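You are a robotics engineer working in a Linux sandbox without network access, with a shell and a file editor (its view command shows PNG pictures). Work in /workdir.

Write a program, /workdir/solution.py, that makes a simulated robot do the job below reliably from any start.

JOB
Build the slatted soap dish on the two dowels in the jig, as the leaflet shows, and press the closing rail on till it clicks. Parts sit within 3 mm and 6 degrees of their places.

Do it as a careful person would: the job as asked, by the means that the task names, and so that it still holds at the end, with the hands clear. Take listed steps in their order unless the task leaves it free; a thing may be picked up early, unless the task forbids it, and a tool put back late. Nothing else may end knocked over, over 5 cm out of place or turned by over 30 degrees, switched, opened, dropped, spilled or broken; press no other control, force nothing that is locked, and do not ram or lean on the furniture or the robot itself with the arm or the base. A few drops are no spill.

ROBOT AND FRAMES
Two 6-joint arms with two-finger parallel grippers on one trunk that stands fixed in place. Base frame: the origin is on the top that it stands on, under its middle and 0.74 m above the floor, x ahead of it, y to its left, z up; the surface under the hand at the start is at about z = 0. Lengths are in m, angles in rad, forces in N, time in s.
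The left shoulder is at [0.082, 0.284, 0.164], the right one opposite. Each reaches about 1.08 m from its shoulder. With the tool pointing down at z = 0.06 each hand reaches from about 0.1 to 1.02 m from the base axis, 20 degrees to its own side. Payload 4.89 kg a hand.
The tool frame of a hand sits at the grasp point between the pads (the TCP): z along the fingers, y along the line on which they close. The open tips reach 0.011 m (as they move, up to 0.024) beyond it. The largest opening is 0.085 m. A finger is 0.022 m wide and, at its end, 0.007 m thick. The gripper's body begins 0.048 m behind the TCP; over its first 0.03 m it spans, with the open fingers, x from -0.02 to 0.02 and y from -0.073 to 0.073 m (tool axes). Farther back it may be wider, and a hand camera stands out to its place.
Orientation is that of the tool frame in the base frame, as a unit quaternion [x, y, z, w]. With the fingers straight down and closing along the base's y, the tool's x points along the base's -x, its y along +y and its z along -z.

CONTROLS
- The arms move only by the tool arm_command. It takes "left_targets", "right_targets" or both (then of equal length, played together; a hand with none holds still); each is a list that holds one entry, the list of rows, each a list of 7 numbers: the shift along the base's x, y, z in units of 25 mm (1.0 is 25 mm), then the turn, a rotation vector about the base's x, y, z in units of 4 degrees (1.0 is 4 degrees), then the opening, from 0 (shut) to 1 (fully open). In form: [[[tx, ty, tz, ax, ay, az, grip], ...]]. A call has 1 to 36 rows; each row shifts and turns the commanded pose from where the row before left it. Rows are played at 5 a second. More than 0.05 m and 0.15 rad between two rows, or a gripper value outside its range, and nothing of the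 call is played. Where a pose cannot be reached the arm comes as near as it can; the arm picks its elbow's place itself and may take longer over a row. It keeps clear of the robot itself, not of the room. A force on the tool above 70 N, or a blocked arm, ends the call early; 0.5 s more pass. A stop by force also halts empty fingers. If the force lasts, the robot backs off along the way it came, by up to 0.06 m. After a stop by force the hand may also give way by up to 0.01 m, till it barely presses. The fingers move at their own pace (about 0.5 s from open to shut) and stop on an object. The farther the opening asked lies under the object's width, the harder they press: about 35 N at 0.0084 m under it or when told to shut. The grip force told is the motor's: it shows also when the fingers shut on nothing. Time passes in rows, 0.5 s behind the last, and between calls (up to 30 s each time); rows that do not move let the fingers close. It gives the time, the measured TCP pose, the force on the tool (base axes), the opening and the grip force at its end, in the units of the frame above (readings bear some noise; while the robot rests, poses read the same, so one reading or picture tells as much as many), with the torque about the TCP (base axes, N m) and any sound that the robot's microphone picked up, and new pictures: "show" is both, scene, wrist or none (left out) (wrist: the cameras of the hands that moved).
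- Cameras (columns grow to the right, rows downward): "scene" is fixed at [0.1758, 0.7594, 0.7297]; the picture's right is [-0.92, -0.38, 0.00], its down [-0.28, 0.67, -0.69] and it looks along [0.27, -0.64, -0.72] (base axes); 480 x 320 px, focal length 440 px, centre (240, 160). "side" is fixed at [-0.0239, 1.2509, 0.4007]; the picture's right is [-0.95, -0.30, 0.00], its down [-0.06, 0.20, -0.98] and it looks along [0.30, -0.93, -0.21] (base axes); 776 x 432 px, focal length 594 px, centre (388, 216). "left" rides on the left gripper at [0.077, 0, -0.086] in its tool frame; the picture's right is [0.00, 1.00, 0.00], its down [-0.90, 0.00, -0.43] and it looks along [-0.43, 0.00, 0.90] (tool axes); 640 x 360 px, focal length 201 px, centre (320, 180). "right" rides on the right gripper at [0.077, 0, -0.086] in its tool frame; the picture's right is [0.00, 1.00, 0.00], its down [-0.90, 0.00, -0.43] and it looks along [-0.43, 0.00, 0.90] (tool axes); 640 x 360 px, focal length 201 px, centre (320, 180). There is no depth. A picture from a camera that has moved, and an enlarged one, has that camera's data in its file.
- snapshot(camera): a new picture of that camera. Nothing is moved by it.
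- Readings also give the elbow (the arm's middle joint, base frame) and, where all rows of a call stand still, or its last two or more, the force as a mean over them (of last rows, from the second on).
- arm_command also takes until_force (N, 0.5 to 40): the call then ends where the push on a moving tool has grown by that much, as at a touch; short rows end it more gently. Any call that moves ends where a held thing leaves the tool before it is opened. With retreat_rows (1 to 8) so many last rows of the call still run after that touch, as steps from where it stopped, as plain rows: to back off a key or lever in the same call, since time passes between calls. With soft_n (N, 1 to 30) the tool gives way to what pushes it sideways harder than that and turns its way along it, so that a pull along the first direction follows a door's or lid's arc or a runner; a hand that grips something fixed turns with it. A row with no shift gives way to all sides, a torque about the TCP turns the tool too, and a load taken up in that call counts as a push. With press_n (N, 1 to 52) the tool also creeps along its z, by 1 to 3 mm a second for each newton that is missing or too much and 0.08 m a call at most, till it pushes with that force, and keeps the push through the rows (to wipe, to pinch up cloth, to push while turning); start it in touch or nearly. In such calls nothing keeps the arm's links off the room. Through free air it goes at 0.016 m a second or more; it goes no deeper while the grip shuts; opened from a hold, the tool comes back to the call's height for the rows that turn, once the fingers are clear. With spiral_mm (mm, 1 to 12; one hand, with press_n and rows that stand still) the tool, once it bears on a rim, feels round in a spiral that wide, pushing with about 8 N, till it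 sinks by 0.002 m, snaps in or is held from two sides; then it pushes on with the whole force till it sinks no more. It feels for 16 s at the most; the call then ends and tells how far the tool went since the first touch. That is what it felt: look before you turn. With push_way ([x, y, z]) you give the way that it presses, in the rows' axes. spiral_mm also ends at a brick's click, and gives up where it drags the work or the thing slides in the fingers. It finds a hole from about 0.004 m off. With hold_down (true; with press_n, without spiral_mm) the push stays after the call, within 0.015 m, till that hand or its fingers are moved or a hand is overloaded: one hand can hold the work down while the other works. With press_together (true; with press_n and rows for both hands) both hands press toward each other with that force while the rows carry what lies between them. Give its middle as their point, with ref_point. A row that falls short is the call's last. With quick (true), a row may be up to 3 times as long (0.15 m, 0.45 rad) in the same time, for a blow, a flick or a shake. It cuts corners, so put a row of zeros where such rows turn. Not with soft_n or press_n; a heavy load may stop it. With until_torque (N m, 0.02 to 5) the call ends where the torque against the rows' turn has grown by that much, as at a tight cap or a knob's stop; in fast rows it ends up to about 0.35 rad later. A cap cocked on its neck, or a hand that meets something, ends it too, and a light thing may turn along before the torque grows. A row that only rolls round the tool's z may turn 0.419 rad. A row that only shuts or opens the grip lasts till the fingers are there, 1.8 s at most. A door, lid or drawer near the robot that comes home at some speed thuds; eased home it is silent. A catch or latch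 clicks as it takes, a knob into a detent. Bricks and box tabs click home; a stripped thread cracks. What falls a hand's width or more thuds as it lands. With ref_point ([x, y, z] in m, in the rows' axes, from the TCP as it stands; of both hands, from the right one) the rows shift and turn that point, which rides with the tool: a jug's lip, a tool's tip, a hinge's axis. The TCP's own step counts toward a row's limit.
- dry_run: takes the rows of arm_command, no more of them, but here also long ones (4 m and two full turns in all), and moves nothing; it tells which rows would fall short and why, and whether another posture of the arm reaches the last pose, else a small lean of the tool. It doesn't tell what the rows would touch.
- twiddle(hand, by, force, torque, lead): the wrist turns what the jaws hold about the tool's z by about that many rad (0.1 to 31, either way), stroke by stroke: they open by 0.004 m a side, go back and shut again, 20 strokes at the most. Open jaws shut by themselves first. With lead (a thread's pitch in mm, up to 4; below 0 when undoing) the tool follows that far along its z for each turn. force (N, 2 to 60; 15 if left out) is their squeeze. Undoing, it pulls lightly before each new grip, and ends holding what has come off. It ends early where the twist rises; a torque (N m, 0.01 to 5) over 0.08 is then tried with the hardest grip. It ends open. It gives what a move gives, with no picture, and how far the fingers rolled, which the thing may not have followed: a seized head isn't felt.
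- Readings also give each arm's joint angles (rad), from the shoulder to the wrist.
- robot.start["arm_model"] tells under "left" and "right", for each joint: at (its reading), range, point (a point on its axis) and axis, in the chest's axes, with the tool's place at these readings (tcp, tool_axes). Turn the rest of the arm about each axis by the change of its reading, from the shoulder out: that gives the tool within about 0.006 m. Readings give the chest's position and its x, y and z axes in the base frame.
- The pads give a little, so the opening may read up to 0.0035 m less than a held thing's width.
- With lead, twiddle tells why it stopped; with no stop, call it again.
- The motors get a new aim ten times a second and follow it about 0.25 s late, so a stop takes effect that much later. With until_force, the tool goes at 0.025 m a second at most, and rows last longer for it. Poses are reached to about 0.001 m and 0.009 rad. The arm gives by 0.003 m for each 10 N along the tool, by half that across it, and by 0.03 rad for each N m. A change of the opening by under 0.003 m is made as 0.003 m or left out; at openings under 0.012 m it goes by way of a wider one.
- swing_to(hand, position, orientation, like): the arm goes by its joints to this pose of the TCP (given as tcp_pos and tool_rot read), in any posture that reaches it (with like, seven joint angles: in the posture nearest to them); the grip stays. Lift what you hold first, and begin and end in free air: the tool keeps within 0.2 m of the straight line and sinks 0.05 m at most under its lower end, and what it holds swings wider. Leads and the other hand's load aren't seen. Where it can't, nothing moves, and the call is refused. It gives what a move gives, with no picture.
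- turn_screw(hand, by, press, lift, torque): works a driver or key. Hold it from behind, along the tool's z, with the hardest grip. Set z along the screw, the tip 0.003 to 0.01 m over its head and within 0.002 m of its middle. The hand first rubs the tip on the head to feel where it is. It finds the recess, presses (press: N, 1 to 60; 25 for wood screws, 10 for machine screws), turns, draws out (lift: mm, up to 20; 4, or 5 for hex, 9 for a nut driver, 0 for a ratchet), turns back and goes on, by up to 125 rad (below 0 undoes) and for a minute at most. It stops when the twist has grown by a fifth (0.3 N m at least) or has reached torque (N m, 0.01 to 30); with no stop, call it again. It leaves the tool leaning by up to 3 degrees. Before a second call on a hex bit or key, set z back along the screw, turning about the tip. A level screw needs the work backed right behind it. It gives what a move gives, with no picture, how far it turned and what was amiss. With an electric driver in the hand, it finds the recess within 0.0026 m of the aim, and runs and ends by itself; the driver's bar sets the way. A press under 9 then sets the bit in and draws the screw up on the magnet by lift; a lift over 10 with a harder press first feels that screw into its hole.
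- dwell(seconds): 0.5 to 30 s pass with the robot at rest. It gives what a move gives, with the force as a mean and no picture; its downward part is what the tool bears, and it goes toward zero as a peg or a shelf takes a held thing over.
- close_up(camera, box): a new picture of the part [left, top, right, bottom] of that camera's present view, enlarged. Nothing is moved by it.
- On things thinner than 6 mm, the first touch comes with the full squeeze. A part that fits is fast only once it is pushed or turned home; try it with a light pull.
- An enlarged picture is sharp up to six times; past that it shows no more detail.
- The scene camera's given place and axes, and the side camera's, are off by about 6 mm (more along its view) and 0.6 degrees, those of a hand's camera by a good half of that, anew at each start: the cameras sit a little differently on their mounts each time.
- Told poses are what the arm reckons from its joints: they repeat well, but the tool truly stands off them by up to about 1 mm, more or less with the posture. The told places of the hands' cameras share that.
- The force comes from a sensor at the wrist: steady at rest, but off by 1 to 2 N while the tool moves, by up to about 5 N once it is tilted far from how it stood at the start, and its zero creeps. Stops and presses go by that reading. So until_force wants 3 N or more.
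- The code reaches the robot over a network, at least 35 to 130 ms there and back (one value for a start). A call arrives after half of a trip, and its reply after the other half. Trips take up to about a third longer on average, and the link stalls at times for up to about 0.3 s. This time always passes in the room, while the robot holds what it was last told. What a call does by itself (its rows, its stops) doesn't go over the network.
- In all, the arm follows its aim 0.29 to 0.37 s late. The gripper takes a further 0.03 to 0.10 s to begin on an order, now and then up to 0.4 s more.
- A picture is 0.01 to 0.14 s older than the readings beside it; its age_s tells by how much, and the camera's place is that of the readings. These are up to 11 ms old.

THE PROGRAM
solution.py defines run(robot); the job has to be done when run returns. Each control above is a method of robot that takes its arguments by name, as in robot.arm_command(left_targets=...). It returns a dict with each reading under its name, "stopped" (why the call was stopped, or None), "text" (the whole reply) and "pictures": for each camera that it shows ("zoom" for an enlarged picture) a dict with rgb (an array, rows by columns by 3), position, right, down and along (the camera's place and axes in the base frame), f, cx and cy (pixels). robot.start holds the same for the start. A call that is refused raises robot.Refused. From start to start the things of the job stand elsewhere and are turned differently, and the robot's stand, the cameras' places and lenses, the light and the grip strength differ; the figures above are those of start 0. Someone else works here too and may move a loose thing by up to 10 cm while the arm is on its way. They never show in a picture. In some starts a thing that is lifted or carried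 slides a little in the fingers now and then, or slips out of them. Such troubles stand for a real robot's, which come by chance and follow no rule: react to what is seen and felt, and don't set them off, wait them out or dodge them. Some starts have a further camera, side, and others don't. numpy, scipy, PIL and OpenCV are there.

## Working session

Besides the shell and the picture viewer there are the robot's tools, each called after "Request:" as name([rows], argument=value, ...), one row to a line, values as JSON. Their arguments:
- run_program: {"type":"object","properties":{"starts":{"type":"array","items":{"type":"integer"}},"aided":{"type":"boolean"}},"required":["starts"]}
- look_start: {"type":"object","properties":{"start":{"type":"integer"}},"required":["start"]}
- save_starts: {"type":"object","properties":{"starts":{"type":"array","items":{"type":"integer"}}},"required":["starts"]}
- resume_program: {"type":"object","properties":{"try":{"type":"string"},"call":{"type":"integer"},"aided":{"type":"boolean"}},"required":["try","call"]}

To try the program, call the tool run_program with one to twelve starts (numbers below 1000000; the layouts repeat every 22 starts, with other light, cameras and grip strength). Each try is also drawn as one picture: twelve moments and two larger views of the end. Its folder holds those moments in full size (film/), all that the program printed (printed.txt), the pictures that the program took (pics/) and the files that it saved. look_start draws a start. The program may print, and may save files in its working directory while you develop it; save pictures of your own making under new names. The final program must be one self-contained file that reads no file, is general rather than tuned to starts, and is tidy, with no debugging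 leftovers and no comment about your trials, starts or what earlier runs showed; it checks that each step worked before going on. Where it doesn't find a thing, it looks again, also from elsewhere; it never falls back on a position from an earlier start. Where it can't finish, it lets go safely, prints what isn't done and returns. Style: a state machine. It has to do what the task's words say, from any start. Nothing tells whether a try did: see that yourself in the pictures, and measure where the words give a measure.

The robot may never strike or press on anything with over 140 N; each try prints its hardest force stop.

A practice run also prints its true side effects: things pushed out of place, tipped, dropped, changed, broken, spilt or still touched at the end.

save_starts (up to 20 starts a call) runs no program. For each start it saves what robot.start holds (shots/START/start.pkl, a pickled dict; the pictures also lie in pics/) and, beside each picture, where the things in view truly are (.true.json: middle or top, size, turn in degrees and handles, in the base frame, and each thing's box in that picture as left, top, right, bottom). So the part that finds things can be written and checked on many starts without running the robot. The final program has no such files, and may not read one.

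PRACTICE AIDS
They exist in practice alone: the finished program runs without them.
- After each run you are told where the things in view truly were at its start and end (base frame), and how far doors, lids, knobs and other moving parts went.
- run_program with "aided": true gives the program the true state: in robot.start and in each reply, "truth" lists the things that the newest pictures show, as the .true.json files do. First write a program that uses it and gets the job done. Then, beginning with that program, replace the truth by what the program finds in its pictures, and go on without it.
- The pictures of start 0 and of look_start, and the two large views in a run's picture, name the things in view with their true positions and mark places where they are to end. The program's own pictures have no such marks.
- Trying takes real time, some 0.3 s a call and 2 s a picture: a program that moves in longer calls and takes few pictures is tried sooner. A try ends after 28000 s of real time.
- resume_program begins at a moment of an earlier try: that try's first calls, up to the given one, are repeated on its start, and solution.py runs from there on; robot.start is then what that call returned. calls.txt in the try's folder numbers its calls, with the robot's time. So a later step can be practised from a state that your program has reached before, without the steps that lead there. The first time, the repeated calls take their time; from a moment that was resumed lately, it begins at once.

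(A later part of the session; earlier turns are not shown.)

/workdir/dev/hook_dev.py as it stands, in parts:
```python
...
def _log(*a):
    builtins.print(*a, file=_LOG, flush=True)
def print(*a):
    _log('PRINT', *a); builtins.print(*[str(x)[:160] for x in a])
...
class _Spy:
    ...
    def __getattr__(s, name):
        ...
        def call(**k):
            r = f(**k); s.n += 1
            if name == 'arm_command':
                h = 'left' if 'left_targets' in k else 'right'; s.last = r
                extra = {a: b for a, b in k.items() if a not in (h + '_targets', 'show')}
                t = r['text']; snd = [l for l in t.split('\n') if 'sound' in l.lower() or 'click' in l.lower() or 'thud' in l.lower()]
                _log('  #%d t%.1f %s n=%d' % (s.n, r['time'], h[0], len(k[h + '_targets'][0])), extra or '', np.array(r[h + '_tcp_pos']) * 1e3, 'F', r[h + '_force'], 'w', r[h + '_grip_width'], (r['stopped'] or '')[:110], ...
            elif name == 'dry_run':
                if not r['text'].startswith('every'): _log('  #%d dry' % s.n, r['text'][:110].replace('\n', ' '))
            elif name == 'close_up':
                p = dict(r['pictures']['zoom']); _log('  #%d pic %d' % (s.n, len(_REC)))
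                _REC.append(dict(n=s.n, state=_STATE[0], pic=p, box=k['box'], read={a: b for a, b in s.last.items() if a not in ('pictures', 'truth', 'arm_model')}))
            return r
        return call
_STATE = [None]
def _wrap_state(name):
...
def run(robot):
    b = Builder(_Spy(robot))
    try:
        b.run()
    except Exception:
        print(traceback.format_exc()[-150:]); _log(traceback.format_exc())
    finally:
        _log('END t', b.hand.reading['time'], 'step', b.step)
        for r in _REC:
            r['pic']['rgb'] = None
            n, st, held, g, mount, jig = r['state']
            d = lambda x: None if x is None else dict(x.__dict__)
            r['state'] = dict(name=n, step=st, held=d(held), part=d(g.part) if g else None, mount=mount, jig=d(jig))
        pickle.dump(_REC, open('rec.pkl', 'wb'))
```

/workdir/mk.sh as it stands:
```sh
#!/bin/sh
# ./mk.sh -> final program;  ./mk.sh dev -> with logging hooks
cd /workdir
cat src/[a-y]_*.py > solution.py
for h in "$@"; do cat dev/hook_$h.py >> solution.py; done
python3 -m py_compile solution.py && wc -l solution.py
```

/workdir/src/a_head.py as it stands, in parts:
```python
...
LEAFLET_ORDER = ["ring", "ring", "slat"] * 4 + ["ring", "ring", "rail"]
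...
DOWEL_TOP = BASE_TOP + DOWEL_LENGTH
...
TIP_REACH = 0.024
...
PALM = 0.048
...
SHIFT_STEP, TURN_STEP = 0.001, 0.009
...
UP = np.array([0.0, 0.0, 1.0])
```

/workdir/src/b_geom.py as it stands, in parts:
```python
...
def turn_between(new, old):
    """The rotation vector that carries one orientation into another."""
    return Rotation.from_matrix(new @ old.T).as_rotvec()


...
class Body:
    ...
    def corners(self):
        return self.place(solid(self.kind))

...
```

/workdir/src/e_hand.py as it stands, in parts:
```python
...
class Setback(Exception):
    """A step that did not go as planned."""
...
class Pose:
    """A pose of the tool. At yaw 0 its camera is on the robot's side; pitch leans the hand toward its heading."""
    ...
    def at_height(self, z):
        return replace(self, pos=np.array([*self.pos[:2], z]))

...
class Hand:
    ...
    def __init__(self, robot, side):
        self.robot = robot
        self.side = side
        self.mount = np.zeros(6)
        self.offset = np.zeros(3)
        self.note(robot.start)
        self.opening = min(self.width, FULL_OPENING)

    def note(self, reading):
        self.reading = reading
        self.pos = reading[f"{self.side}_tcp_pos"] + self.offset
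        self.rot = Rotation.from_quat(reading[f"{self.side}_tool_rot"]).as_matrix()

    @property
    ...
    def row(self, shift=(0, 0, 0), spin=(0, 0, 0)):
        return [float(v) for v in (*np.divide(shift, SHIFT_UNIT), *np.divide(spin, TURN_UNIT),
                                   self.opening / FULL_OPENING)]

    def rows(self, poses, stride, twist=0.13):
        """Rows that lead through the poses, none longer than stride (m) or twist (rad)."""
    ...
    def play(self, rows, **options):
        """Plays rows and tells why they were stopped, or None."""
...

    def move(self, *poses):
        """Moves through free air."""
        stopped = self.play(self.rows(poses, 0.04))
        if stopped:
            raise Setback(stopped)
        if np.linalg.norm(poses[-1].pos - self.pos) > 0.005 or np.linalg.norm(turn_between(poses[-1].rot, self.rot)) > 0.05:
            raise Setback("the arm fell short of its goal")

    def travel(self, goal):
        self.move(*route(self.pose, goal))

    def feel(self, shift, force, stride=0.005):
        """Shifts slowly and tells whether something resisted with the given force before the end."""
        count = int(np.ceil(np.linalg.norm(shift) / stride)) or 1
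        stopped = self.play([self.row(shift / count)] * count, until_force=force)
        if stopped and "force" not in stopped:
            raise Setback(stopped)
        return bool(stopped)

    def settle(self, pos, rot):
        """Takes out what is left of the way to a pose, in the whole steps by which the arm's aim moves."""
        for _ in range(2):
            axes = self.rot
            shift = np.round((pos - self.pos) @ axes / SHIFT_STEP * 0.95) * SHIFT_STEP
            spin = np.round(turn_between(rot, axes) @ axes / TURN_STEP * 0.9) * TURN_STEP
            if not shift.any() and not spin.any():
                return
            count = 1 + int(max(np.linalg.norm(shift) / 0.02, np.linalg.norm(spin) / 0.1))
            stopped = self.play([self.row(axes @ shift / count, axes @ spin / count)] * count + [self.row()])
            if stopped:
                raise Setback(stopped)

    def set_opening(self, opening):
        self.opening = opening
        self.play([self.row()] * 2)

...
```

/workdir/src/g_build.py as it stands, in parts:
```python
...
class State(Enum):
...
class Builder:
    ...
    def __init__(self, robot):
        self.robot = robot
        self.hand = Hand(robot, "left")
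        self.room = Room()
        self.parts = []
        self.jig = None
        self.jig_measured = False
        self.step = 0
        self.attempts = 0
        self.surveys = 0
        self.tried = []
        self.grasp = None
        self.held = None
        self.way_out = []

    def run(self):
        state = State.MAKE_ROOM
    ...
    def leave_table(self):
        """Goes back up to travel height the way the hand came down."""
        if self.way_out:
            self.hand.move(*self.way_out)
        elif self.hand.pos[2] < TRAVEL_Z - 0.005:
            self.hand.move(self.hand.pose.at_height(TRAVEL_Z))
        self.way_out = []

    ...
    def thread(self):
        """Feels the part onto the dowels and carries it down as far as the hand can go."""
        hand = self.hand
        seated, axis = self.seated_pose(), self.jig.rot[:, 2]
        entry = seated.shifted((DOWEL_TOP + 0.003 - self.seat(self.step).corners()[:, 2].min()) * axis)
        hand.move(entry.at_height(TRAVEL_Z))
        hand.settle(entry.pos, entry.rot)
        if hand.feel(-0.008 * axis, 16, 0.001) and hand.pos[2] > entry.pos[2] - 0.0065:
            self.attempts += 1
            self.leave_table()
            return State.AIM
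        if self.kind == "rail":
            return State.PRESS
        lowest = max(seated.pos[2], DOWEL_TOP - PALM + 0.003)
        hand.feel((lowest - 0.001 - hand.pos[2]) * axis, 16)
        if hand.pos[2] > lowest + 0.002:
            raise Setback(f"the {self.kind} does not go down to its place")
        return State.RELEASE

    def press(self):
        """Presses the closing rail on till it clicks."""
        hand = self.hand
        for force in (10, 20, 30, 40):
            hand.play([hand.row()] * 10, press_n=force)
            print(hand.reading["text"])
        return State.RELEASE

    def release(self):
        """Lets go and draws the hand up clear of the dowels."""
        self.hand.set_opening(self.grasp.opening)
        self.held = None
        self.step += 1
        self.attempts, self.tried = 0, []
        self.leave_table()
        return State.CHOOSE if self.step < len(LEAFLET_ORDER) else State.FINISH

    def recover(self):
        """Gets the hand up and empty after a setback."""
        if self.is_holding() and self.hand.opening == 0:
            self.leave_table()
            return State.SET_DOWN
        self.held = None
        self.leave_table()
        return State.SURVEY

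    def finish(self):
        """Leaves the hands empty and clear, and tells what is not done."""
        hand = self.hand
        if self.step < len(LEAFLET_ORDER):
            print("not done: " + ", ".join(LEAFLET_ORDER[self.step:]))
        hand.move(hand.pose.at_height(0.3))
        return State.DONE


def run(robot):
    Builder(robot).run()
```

```bash
cd /workdir && grep -E "held|settle|PRINT|until_force': 16" runs/012_start0/log.txt | cut -c1-170 | sed 's/yaw [-0-9.]* tilt [0-9.]* //g' | head -100; grep -n -A45 "== thread step 14" runs/012_start0/log.txt | cut -c1-260
```

```text
    held ring [-0.04  0.   21.32] sup 1.00 -> seen ring [ 0.43  0.16 21.31] sup 1.00
    held ring [ 0.43  0.16 21.31] sup 1.00 -> seen ring [ 0.41  0.15 21.31] sup 0.93
    settle err [0.31 1.01 0.34] [ 0.23 -0.11  0.  ]
  #41 t66.2 l n=9 {'until_force': 16} [328.3 158.9 131.3] F [0.2, 0.2, -0.2] w 0.0151  
  #42 t69.8 l n=14 {'until_force': 16} [328.3 159.   66.2] F [-0.1, -0.2, -0.1] w 0.0151  
    held ring [ 0.42  0.   20.82] sup 1.00 -> seen ring [ 3.06  0.13 20.82] sup 1.00
    held ring [ 3.06  0.13 20.82] sup 1.00 -> seen ring [ 3.06  0.14 20.82] sup 1.00
    settle err [ 0.52  0.1  -0.34] [ 0.   -0.23  0.  ]
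  #57 t92.4 l n=9 {'until_force': 16} [330.7  79.6 132.3] F [-0.3, -0.1, 0.1] w 0.0156  
  #58 t95.9 l n=14 {'until_force': 16} [330.7  79.7  65.3] F [-0.1, 0.3, -0.2] w 0.0156  
    held slat [ 0.37  0.   21.4 ] sup 0.93 -> seen slat [ 0.6   0.13 22.17] sup 0.89
    held slat [ 0.6   0.13 22.17] sup 0.89 -> seen slat [ 0.9   0.15 21.93] sup 0.88
    settle err [-1.02  0.85 -0.66] [-0.   -0.16 -0.19]
  #74 t118.5 l n=9 {'until_force': 16} [328.1 118.6 132.9] F [-0.8, 0.3, 0.2] w 0.0189  
  #75 t122.0 l n=14 {'until_force': 16} [328.1 118.4  64.2] F [-0.4, -0.2, 0.3] w 0.0189  
    held ring [-0.04  0.   20.95] sup 1.00 -> seen ring [ 1.11  0.16 20.95] sup 1.00
    held ring [ 1.11  0.16 20.95] sup 1.00 -> seen ring [ 1.09  0.14 20.95] sup 0.96
    settle err [-0.23  0.18 -0.13] [-0.23  0.11 -0.23]
  #91 t146.8 l n=9 {'until_force': 16} [329.1 159.9 132.2] F [-0.3, -0.3, 0.4] w 0.0148  
  #92 t150.4 l n=14 {'until_force': 16} [329.3 159.6  64.8] F [-0.3, -0.1, 0.3] w 0.0148  
    held ring [ 0.67  0.   21.07] sup 1.00 -> seen ring [ 1.01  0.16 21.07] sup 1.00
    held ring [ 1.01  0.16 21.07] sup 1.00 -> seen ring [ 1.02  0.17 21.07] sup 1.00
    settle err [-0.33 -0.08  0.34] [0.   0.11 0.11]
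  #108 t172.4 l n=9 {'until_force': 16} [329.2  80.  131.8] F [-0.5, 0.1, 0.2] w 0.0156  
  #109 t175.9 l n=14 {'until_force': 16} [329.4  79.4  64.2] F [-0.3, 0.2, 0.1] w 0.0156  
    held slat [-0.05  0.   21.41] sup 0.96 -> seen slat [-0.38  0.27 22.12] sup 0.89
    held slat [-0.38  0.27 22.12] sup 0.89 -> seen slat [-0.22  0.1  21.8 ] sup 0.85
    settle err [-0.53  0.11  0.23] [ 0.08 -0.08  0.26]
  #125 t196.3 l n=9 {'until_force': 16} [328.1 120.4 131.9] F [-0.1, 0.8, -0.1] w 0.0189  
  #126 t199.5 l n=12 {'until_force': 16} [328.3 120.   73. ] F [-0.7, 0.1, 1.6] w 0.0189  
    held ring [-0.41  0.   20.97] sup 1.00 -> seen ring [-0.5   0.17 20.97] sup 1.00
    held ring [-0.5   0.17 20.97] sup 1.00 -> seen ring [-0.51  0.14 20.97] sup 0.96
    settle err [-0.04 -0.36  0.7 ] [0.   0.11 0.11]
  #142 t223.9 l n=9 {'until_force': 16} [327.7 159.6 131.6] F [-0.2, 0.2, -0.1] w 0.016  
  #143 t226.9 l n=11 {'until_force': 16} [327.9 159.6  81.6] F [-1.1, 0.7, 3.9] w 0.016  
    held ring [ 0.49  0.   20.79] sup 1.00 -> seen ring [ 0.53  0.17 20.79] sup 1.00
    held ring [ 0.53  0.17 20.79] sup 1.00 -> seen ring [ 0.53  0.16 20.79] sup 1.00
    settle err [ 0.33 -0.02  0.26] [0.   0.23 0.11]
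  #159 t247.2 l n=9 {'until_force': 16} [327.8  79.7 131.6] F [0.1, 0.3, -0.3] w 0.0156  
  #160 t250.1 l n=11 {'until_force': 16} [327.9  79.9  81.4] F [-0.6, 0.3, 0.8] w 0.0156  
    held slat [ 0.32  0.   21.73] sup 0.93 -> seen slat [ 0.44  0.31 22.45] sup 0.84
    held slat [ 0.44  0.31 22.45] sup 0.84 -> seen slat [ 0.48  0.08 22.38] sup 0.86
    settle err [ 0.17 -0.5   0.21] [ 0.   -0.16  0.2 ]
  #176 t270.2 l n=9 {'until_force': 16} [326.9 119.7 132. ] F [-0.3, 0.1, -0.4] w 0.0189  
  #177 t272.8 l n=9 {'until_force': 16} [327.5 119.6  91.4] F [0.0, 0.6, 0.4] w 0.0189  
    held ring [ 0.27  0.   21.09] sup 1.00 -> seen ring [ 0.44  0.16 21.09] sup 1.00
    held ring [ 0.44  0.16 21.09] sup 1.00 -> seen ring [ 0.45  0.16 21.09] sup 1.00
    settle err [-0.22  0.15 -0.27] [0.   0.46 0.23]
  #193 t294.1 l n=9 {'until_force': 16} [328.7 159.6 132.4] F [-0.5, 0.2, 0.1] w 0.016  
  #194 t296.2 l n=7 {'until_force': 16} [328.7 159.5  99.6] F [-0.9, 0.5, 2.8] w 0.016  
    held ring [ 0.53  0.   20.84] sup 1.00 -> seen ring [ 0.51  0.2  20.84] sup 1.00
    held ring [ 0.51  0.2  20.84] sup 1.00 -> seen ring [ 0.5   0.19 20.84] sup 1.00
    settle err [-0.07 -0.43  0.33] [0.11 0.11 0.23]
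  #210 t317.9 l n=9 {'until_force': 16} [328.2  80.2 131.5] F [-0.3, 0.3, 0.3] w 0.0156  
  #211 t320.0 l n=7 {'until_force': 16} [328.3  80.2  99.3] F [-0.2, 0.2, 1.1] w 0.0156  
    held slat [-0.06  0.   21.6 ] sup 0.93 -> seen slat [-0.06  0.29 22.31] sup 0.81
    held slat [-0.06  0.29 22.31] sup 0.81 -> seen slat [ 0.36  0.05 21.88] sup 0.84
    settle err [-0.16  0.34  0.02] [-0.24 -0.08  0.13]
  #242 t358.6 l n=9 {'until_force': 16} [327.5 119.9 132.3] F [-0.2, 0.3, 0.1] w 0.0189  
  #243 t360.4 l n=5 {'until_force': 16} [327.7 119.7 109.7] F [-0.5, 0.4, 0.0] w 0.0189  
    held ring [-0.65  0.   20.66] sup 1.00 -> seen ring [-0.28  0.13 20.66] sup 0.97
    held ring [-0.28  0.13 20.66] sup 0.97 -> seen ring [-0.28  0.16 20.66] sup 1.00
    settle err [ 0.1  -0.15 -0.17] [-0.11 -0.11  0.23]
  #258 t381.6 l n=9 {'until_force': 16} [327.5 160.3 132.4] F [-0.5, -0.1, 0.3] w 0.016  
  #259 t383.1 l n=4 {'until_force': 16} [327.4 160.2 116.9] F [-0.3, -0.4, 0.2] w 0.016  
    held ring [-0.67  0.   21.3 ] sup 1.00 -> seen ring [-0.46  0.22 21.3 ] sup 0.60
    held ring [-0.46  0.22 21.3 ] sup 0.60 -> seen ring [-0.45  0.17 21.3 ] sup 1.00
    settle err [-0.18  0.74  0.22] [ 0.11 -0.23  0.23]
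  #275 t409.1 l n=9 {'until_force': 16} [327.5  79.4 132.4] F [-0.2, 0.2, 0.3] w 0.016  
  #276 t410.6 l n=4 {'until_force': 16} [327.7  79.1 117.4] F [-0.3, 0.3, 0.8] w 0.016  
    held rail [-9.27  0.   19.75] sup 0.89 -> seen rail [-9.21  0.23 20.62] sup 0.97
    held rail [-9.21  0.23 20.62] sup 0.97 -> seen rail [-8.87  0.1  20.25] sup 0.95
    settle err [0.25 0.36 0.04] [-0.08 -0.08  0.05]
  #291 t429.0 l n=9 {'until_force': 16} [327.7 128.6 132.8] F [0.1, 0.2, 0.0] w 0.026  
PRINT time: 431.8
PRINT time: 434.5
PRINT time: 437.2
PRINT time: 439.9
PRINT release, part 16: the arm fell short of its goal
PRINT ^
460:== thread step 14 att 1
461-  #289 t425.4 l n=2  [327.6 128.9 150.7] F [-0.4, 0.2, -0.2] w 0.026  
462-  #290 t426.5 l n=2  [327.3 128.8 140.6] F [0.2, 0.0, -0.4] w 0.026  
463-    settle err [0.25 0.36 0.04] [-0.08 -0.08  0.05]
464-  #291 t429.0 l n=9 {'until_force': 16} [327.7 128.6 132.8] F [0.1, 0.2, 0.0] w 0.026  
465-== press step 14 att 1
466-  #292 t431.8 l n=10 {'press_n': 10} [328.5 128.5 129.1] F [-1.2, 1.3, 11.0] w 0.026  
467-PRINT time: 431.8
468-left_tcp_pos: [0.3285, 0.1285, 0.1291]
469-left_tool_rot: [0.708, 0.707, -0.001, 0.001]
470-left_force: [-1.2, 1.3, 11.0]
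471-left_mean force: [-0.62, 0.37, 8.75]
472-left_moment: [-0.02, 0.07, -0.01]
473-left_grip_width: 0.026
474-left_grip_force: 34.7
475-left_joint angles: [0.48, -0.133, 0.0, 2.281, 2.15, 1.567, -1.093]
476-left_elbow: [0.0069, 0.4401, 0.5848]
477-right_tcp_pos: [0.351, -0.7, 0.3801]
478-right_tool_rot: [0.389, 0.921, -0.001, -0.001]
479-right_force: [1.2, 0.4, 0.9]
480-right_mean force: [1.31, 0.57, 0.85]
481-right_moment: [-0.05, 0.16, 0.0]
482-right_grip_width: 0.0852
483-right_grip_force: 0.0
484-right_joint angles: [-1.101, -0.258, 0.0, 1.709, 1.452, 1.574, -0.302]
485-right_elbow: [0.017, -0.3201, 0.5751]
486-left joints allow a turn about the tool's z of: [1.92, -4.014]
487-chest position: [0.0, 0.0002, 0.1638]
488-chest axes: [[1.0, 0.0, 0.0001], [0.0, 1.0, 0.0], [-0.0001, 0.0, 1.0]]
489-  #293 t434.5 l n=10 {'press_n': 20} [328.4 128.5 128. ] F [-1.1, 1.1, 18.9] w 0.026  
490-PRINT time: 434.5
491-left_tcp_pos: [0.3284, 0.1285, 0.128]
492-left_tool_rot: [0.708, 0.706, -0.001, 0.003]
493-left_force: [-1.1, 1.1, 18.9]
494-left_mean force: [-1.06, 0.89, 18.17]
495-left_moment: [-0.07, 0.04, -0.04]
496-left_grip_width: 0.026
497-left_grip_force: 34.9
498-left_joint angles: [0.48, -0.133, 0.0, 2.286, 2.161, 1.567, -1.094]
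499-left_elbow: [0.0069, 0.4401, 0.5848]
500-right_tcp_pos: [0.3509, -0.7, 0.3801]
501-right_tool_rot: [0.389, 0.921, -0.001, -0.001]
502-right_force: [1.5, 0.4, 0.8]
503-right_mean force: [1.29, 0.54, 0.83]
504-right_moment: [-0.04, 0.19, 0.0]
505-right_grip_width: 0.0852
```

View /workdir/runs/012_start0/film.png

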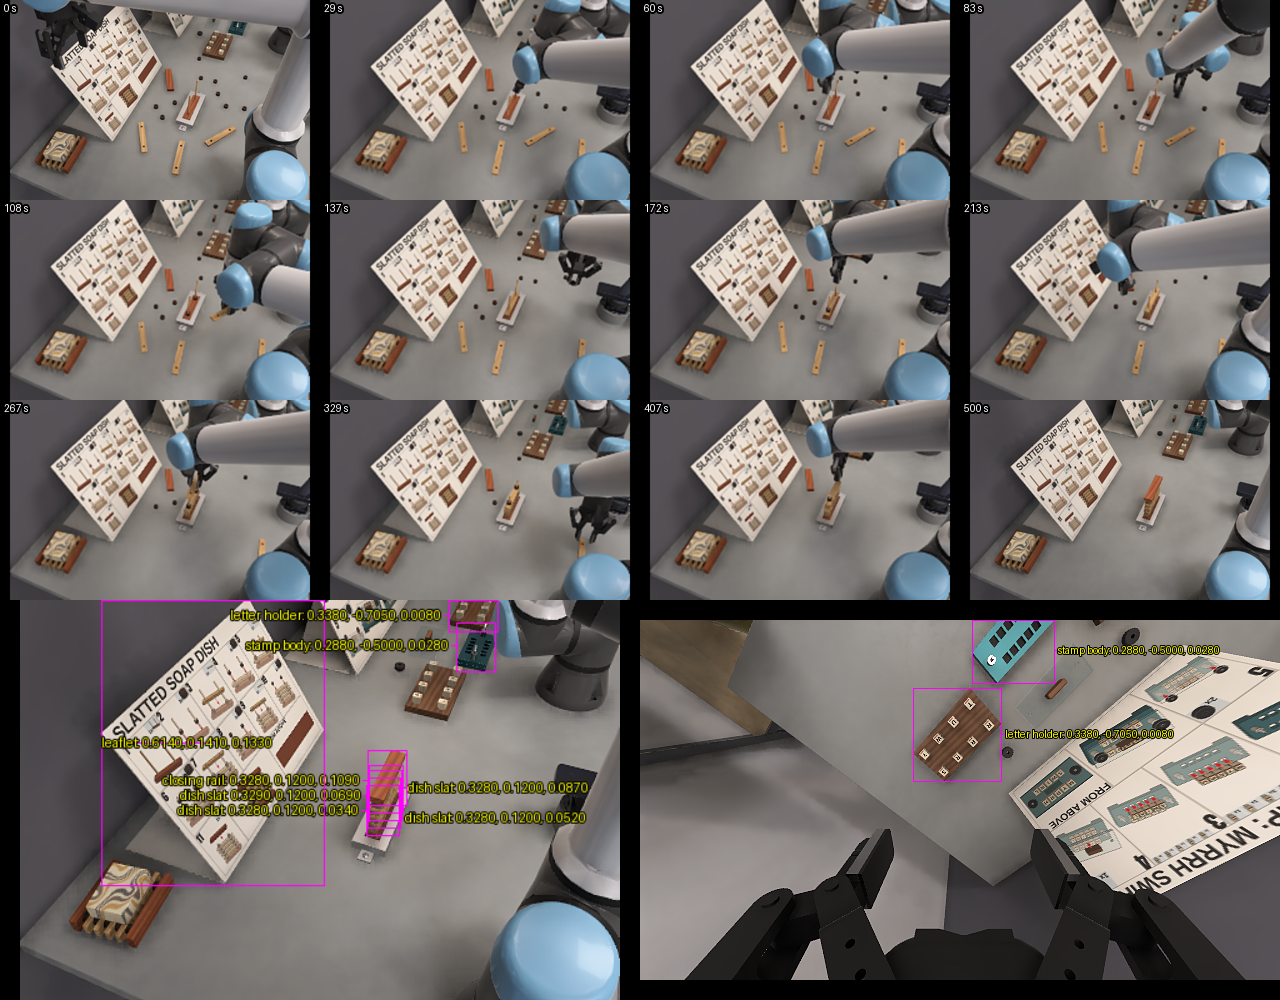

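```bash
cd /workdir && grep -n -i -E "click|sound|thud|heard|snap" runs/012_start0/log.txt runs/012_start0/printed.txt | head; sed -n '505,575p' runs/012_start0/log.txt | grep -v -E "^right|chest|elbow|joint" | cut -c1-260; grep -n "#29[0-9]" runs/012_start0/log.txt | cut -c1-200; sed -n '288,298p' runs/012_start0/calls.txt
```

```text
runs/012_start0/log.txt:512:heard: snap
heard: snap
  #294 t437.2 l n=10 {'press_n': 30} [329.1 127.9 126.5] F [-2.5, 2.3, 29.6] w 0.026  
PRINT time: 437.2
left_tcp_pos: [0.3291, 0.1279, 0.1265]
left_tool_rot: [0.708, 0.706, -0.001, 0.003]
left_force: [-2.5, 2.3, 29.6]
left_mean force: [-2.18, 2.69, 28.5]
left_moment: [0.02, 0.14, -0.03]
left_grip_width: 0.026
left_grip_force: 34.6
  #295 t439.9 l n=10 {'press_n': 40} [328.9 127.8 109.9] F [-2.2, -0.3, 30.2] w 0.0257  
PRINT time: 439.9
left_tcp_pos: [0.3289, 0.1278, 0.1099]
left_tool_rot: [0.708, 0.707, -0.001, 0.005]
left_force: [-2.2, -0.3, 30.2]
left_mean force: [-2.61, 0.9, 30.04]
left_moment: [0.0, 0.11, -0.01]
left_grip_width: 0.0257
left_grip_force: 34.6
== release step 14 att 1
  #296 t442.1 l n=2  [328.6 127.8 110.2] F [0.2, -0.1, 0.1] w 0.0388  
  #297 t443.0 l n=1  [327.7 129.2 138. ] F [-0.3, 0.4, -0.4] w 0.0388  
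PRINT release, part 16: the arm fell short of its goal
== recover step 15 att 1
  #298 t444.0 l n=1  [327.6 129.2 150.2] F [0.0, 0.1, -0.4] w 0.0388  
== survey step 15 att 1
  #299 t445.5 l n=4  [327.3 129.1 300.2] F [0.2, 0.1, -0.5] w 0.0388  
  #300 t449.0 l n=14  [334.8 119.1 310.3] F [-0.2, -1.0, -0.2] w 0.0388  
  #301 pic 60
  #302 pic 61
  #303 t450.6 l n=2  [390.4 119.6 319.7] F [0.1, -0.4, -0.1] w 0.0388  
  #304 pic 62
  #305 pic 63
  #306 t452.3 l n=3  [429.6 118.1 330.5] F [-0.3, 0.3, -0.6] w 0.0388  
  #307 pic 64
  #308 pic 65
462:  #290 t426.5 l n=2  [327.3 128.8 140.6] F [0.2, 0.0, -0.4] w 0.026  
464:  #291 t429.0 l n=9 {'until_force': 16} [327.7 128.6 132.8] F [0.1, 0.2, 0.0] w 0.026  
466:  #292 t431.8 l n=10 {'press_n': 10} [328.5 128.5 129.1] F [-1.2, 1.3, 11.0] w 0.026  
489:  #293 t434.5 l n=10 {'press_n': 20} [328.4 128.5 128. ] F [-1.1, 1.1, 18.9] w 0.026  
513:  #294 t437.2 l n=10 {'press_n': 30} [329.1 127.9 126.5] F [-2.5, 2.3, 29.6] w 0.026  
536:  #295 t439.9 l n=10 {'press_n': 40} [328.9 127.8 109.9] F [-2.2, -0.3, 30.2] w 0.0257  
560:  #296 t442.1 l n=2  [328.6 127.8 110.2] F [0.2, -0.1, 0.1] w 0.0388  
561:  #297 t443.0 l n=1  [327.7 129.2 138. ] F [-0.3, 0.4, -0.4] w 0.0388  
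564:  #298 t444.0 l n=1  [327.6 129.2 150.2] F [0.0, 0.1, -0.4] w 0.0388  
566:  #299 t445.5 l n=4  [327.3 129.1 300.2] F [0.2, 0.1, -0.5] w 0.0388  
288 424.2 s close_up
289 425.4 s arm_command
290 426.5 s arm_command
291 429.0 s arm_command
292 431.8 s arm_command
293 434.5 s arm_command
294 437.2 s arm_command
295 439.9 s arm_command
296 442.1 s arm_command
297 443.0 s arm_command
298 444.0 s arm_command
```

```bash
cd /workdir; grep -B4 "settle err" runs/012_start0/log.txt | cut -c1-100 | head -42; sed -n '/== choose step 8/,/== aim step 8/p' runs/012_start0/log.txt | cut -c1-150;  sed -n '/== choose step 11/,/== aim step 11/p' runs/012_start0/log.txt | cut -c1-150
```

```text
== thread step 0 att 1
  #38 t61.5 l n=1  [328.4 160.7 149.5] F [-0.1, -0.1, -0.4] w 0.0151  
  #39 t62.6 l n=2  [327.9 159.3 141.2] F [-0.6, 0.0, 0.2] w 0.0151  
  #40 t63.7 l n=2  [327.9 158.8 140. ] F [-0.3, -0.3, 0.3] w 0.0151  
    settle err [0.31 1.01 0.34] [ 0.23 -0.11  0.  ]
--
    held ring [ 3.06  0.13 20.82] yaw -177.9 tilt 0.3 sup 1.00 -> seen ring [ 3.06  0.14 20.82] yaw 
== thread step 1 att 1
  #55 t88.7 l n=1  [330.6  79.7 149.3] F [0.4, -0.1, -0.3] w 0.0156  
  #56 t89.8 l n=2  [330.3  79.7 140.2] F [-0.1, -0.1, 0.1] w 0.0156  
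    settle err [ 0.52  0.1  -0.34] [ 0.   -0.23  0.  ]
--
== thread step 2 att 1
  #71 t113.7 l n=2  [328.2 119.7 149.6] F [-0.6, -0.3, 0.1] w 0.0189  
  #72 t114.8 l n=2  [326.6 120.1 140.6] F [-0.5, 0.1, 0.2] w 0.0189  
  #73 t116.0 l n=2  [328.6 118.5 140.8] F [-0.5, -0.1, -0.3] w 0.0189  
    settle err [-1.02  0.85 -0.66] [-0.   -0.16 -0.19]
--
== thread step 3 att 1
  #88 t142.1 l n=1  [328.8 159.7 149.8] F [-0.1, 0.2, -0.3] w 0.0148  
  #89 t143.2 l n=2  [327.9 159.6 141.1] F [-0.9, 0.3, 0.4] w 0.0148  
  #90 t144.3 l n=2  [329.  159.8 140.1] F [-0.4, 0.2, 0.3] w 0.0148  
    settle err [-0.23  0.18 -0.13] [-0.23  0.11 -0.23]
--
== thread step 4 att 1
  #105 t167.7 l n=1  [329.1  80.4 149.5] F [0.1, 0.0, -0.1] w 0.0156  
  #106 t168.8 l n=2  [328.6  78.4 140.9] F [-0.2, 0.3, 0.4] w 0.0156  
  #107 t169.9 l n=2  [329.1  79.9 139.7] F [-0.4, 0.2, 0.5] w 0.0156  
    settle err [-0.33 -0.08  0.34] [0.   0.11 0.11]
--
== thread step 5 att 1
  #122 t191.6 l n=2  [328.2 120.1 149.4] F [-0.9, 0.3, -0.1] w 0.0189  
  #123 t192.7 l n=2  [326.9 120.1 140.7] F [-0.4, 0.1, 0.3] w 0.0189  
  #124 t193.8 l n=2  [328.  120.2 139.9] F [-0.6, 0.2, 0.0] w 0.0189  
    settle err [-0.53  0.11  0.23] [ 0.08 -0.08  0.26]
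--
== thread step 6 att 1
  #139 t219.2 l n=1  [326.  159.4 150.5] F [-0.5, 0.7, 0.2] w 0.016  
  #140 t220.3 l n=2  [327.3 160.2 140.7] F [-0.1, 0.2, 0.0] w 0.016  
  #141 t221.4 l n=2  [327.2 160.1 139.3] F [-0.3, 0.3, 0.2] w 0.016  
    settle err [-0.04 -0.36  0.7 ] [0.   0.11 0.11]
--
== choose step 8 att 0
    slat [303.61 321.88   4.  ] yaw 99.3 tilt 0.0 sup 0.91 yaw -81 pitch 0.00 off 0.000
== approach step 8 att 1
  #164 t256.0 l n=12  [303.  321.2 150.2] F [-0.5, 0.2, 0.2] w 0.0325  
  #165 pic 38
    slat [302.16 321.38   4.  ] yaw 99.6 tilt 0.0 sup 0.93 yaw -80 pitch 0.00 off 0.000
== pick_up step 8 att 1
  #166 t257.5 l n=3  [302.1 320.4  44. ] F [-0.1, 0.0, 0.2] w 0.0325  
  #167 t259.1 l n=4 {'until_force': 6} [300.9 320.   25.7] F [-0.3, 0.4, 0.0] w 0.0325  
  #168 t260.4 l n=2  [302.1 320.3  25.7] F [-0.2, 0.6, 0.2] w 0.0189  
  #169 pic 39
    held slat [ 0.32  0.   21.73] yaw 0.4 tilt 0.3 sup 0.93 -> seen slat [ 0.44  0.31 22.45] yaw 0.0 tilt 0.3 sup 0.84
  #170 t262.1 l n=4  [301.6 321.1 150.4] F [-0.6, 0.4, -0.4] w 0.0189  
== aim step 8 att 1
== choose step 11 att 0
  #214 dry left hand would fall short: row 6 (row 6: the arm would meet the robot's body; short by 0.008 m and 0.0 rad; n
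    slat [ 75.07 216.72   4.  ] yaw 95.2 tilt 0.0 sup 0.99 yaw -85 pitch 0.30 off 0.040
== approach step 11 att 1
  #216 t326.5 l n=15  [ 83.5 119.8 160.4] F [0.5, 1.0, -0.1] w 0.0325  
  #217 t327.6 l n=2  [ 80.5 154.7 106.1] F [-0.1, 0.2, 0.2] w 0.0325  
  #218 pic 47
    slat [ 70.12 215.55   4.  ] yaw 95.4 tilt 0.0 sup 0.93 yaw -85 pitch 0.30 off 0.040
== pick_up step 11 att 1
  #219 t329.0 l n=2  [ 74.2 167.5  46.4] F [0.1, 0.5, 0.3] w 0.0325  
  #220 t330.5 l n=4 {'until_force': 6} [ 74.2 167.5  27.6] F [-0.2, 0.1, 0.3] w 0.0325  
  #221 t331.8 l n=2  [ 74.2 167.4  27.8] F [-0.3, 0.3, 0.8] w 0.0189  
  #222 t333.4 l n=4  [ 77.5 120.2 160. ] F [0.0, 0.1, -0.2] w 0.0189  
== set_down step 11 att 1
  #224 t336.6 l n=4  [175.   81.8 159.6] F [-0.3, 0.2, 0.0] w 0.0189  
  #225 t337.9 l n=3  [174.1  81.6  52.7] F [0.0, 0.5, -0.1] w 0.0189  
  #226 t340.4 l n=9 {'until_force': 4} [174.5  81.3  28.1] F [0.2, 0.3, -0.1] w 0.0189  
  #227 t341.7 l n=2  [174.5  81.3  28.1] F [0.1, 0.4, -0.1] w 0.0325  
  #228 t343.2 l n=4  [173.6  81.9 159.9] F [0.4, 0.4, 0.3] w 0.0325  
== choose step 11 att 1
    slat [170.03 129.45   4.  ] yaw 95.4 tilt 0.0 sup 1.00 yaw -85 pitch 0.00 off 0.000
== approach step 11 att 2
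  #230 t344.8 l n=3  [169.8 128.5 149.6] F [0.3, -0.2, -0.4] w 0.0325  
  #231 pic 48
    slat [170.59 129.42   4.  ] yaw 95.3 tilt 0.0 sup 0.93 yaw -85 pitch 0.00 off 0.000
== pick_up step 11 att 2
  #232 t346.4 l n=3  [169.8 129.   44.3] F [-0.5, 0.2, 0.0] w 0.0325  
  #233 t347.9 l n=4 {'until_force': 6} [170.1 128.6  25.5] F [-0.3, 0.4, -0.4] w 0.0325  
  #234 t349.2 l n=2  [170.1 128.6  25.5] F [-0.4, 0.7, 0.0] w 0.0189  
  #235 pic 49
    held slat [-0.06  0.   21.6 ] yaw 0.1 tilt 0.2 sup 0.93 -> seen slat [-0.06  0.29 22.31] yaw 0.1 tilt 0.2 sup 0.81
  #236 t351.0 l n=4  [170.7 128.4 149.8] F [-0.4, 0.0, -0.3] w 0.0189  
== aim step 11 att 2
```

```bash
cd /workdir && python3 - <<'EOF'
s=open('src/e_hand.py').read()
s=s.replace('''        self.offset = np.zeros(3)
''','''        self.offset = np.zeros(3)
        self.heard_click = False
''')
s=s.replace('''        self.reading = reading
''','''        self.reading = reading
        self.heard_click |= any(line.startswith("heard") and ("snap" in line or "click" in line)
                                for line in reading.get("text", "").splitlines())
''')
a=s.index("    def move(self"); b=s.index("    def travel")
s=s[:a]+'''    def move(self, *poses):
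        """Moves through free air."""
        goal = poses[-1]
        for way in (poses, [goal]):
            stopped = self.play(self.rows(way, 0.04))
            if stopped:
                raise Setback(stopped)
            if np.linalg.norm(goal.pos - self.pos) < 0.005 and np.linalg.norm(turn_between(goal.rot, self.rot)) < 0.05:
                return
        raise Setback("the arm fell short of its goal")

'''+s[b:]
s=s.replace('''        for _ in range(2):
            axes = self.rot
            shift = np.round((pos - self.pos) @ axes / SHIFT_STEP * 0.95) * SHIFT_STEP
            spin = np.round(turn_between(rot, axes) @ axes / TURN_STEP * 0.9) * TURN_STEP
''','''        for share in (1.0, 0.85, 0.75):
            axes = self.rot
            shift = (pos - self.pos) @ axes / SHIFT_STEP
            shift = np.round(shift) * (np.abs(shift) * share > [0.5, 0.5, 1.0]) * SHIFT_STEP
            spin = turn_between(rot, axes) @ axes / TURN_STEP
            spin = np.round(spin) * (np.abs(spin) * share > [1.0, 1.0, 0.5]) * TURN_STEP
''')
open('src/e_hand.py','w').write(s)
s=open('src/g_build.py').read()
s=s.replace('''        if self.kind == "rail":
            return State.PRESS
        lowest = max(seated.pos[2], DOWEL_TOP - PALM + 0.003)
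''','''        if self.kind == "rail":
            return State.RELEASE
        lowest = max(seated.pos[2], DOWEL_TOP - PALM + 0.003 if self.kind == "ring" else 0.0)
''')
a=s.index("    def press(self)"); b=s.index("    def recover(self)")
s=s[:a]+'''    def release(self):
        """Lets go and draws the hand up clear of the dowels."""
        self.hand.set_opening(self.grasp.opening)
        self.held = None
        self.step += 1
        self.attempts, self.tried = 0, []
        self.leave_table()
        return State.CHOOSE if self.step < len(LEAFLET_ORDER) else State.PRESS

    def press(self):
        """Presses the closing rail on with the shut fingertips till it clicks, and checks how high it then stands."""
        hand = self.hand
        seat = self.seat(len(LEAFLET_ORDER) - 1)
        home = seat.corners()[:, 2].max() + TIP_REACH
        above = Pose(seat.pos, seat.yaw).at_height(home + 0.02)
        hand.move(above)
        hand.set_opening(0.0)
        if not hand.feel(-0.023 * UP, 5, 0.002):
            raise Setback("the fingertips find no rail on the dowels")
        for force in (25, 38, 50):
            hand.play([hand.row()] * 10, press_n=force)
            self.pressed = hand.heard_click and hand.pos[2] < home + 0.0025
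            if self.pressed:
                break
        hand.move(above)
        return State.FINISH

'''+s[b:]
s=s.replace('''        self.held = None
        self.leave_table()
        return State.SURVEY
''','''        self.held = None
        self.leave_table()
        return State.SURVEY if self.step < len(LEAFLET_ORDER) else State.PRESS
''')
s=s.replace('''            print("not done: " + ", ".join(LEAFLET_ORDER[self.step:]))
''','''            print("not put on: " + ", ".join(LEAFLET_ORDER[self.step:]))
        print("the soap dish is built" if self.pressed else "not done: the closing rail has not clicked home")
''')
s=s.replace('''        self.attempts = 0
        self.surveys''','''        self.pressed = False
        self.attempts = 0
        self.surveys''')
open('src/g_build.py','w').write(s)
s=open('dev/hook_dev.py').read()
s=s.replace("if 'sound' in l.lower() or 'click' in l.lower() or 'thud' in l.lower()]","if l.startswith('heard')]")
s=s.replace("_log('END t', b.hand.reading['time'], 'step', b.step)","_log('END t', b.hand.reading['time'], 'step', b.step, 'pressed', b.pressed, 'real', round(_time.time() - _T0))").replace("_STATE = [None]","_STATE = [None]; _T0 = _time.time()")
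open('dev/hook_dev.py','w').write(s)
EOF
./mk.sh dev
```

```text
1196 solution.py
```

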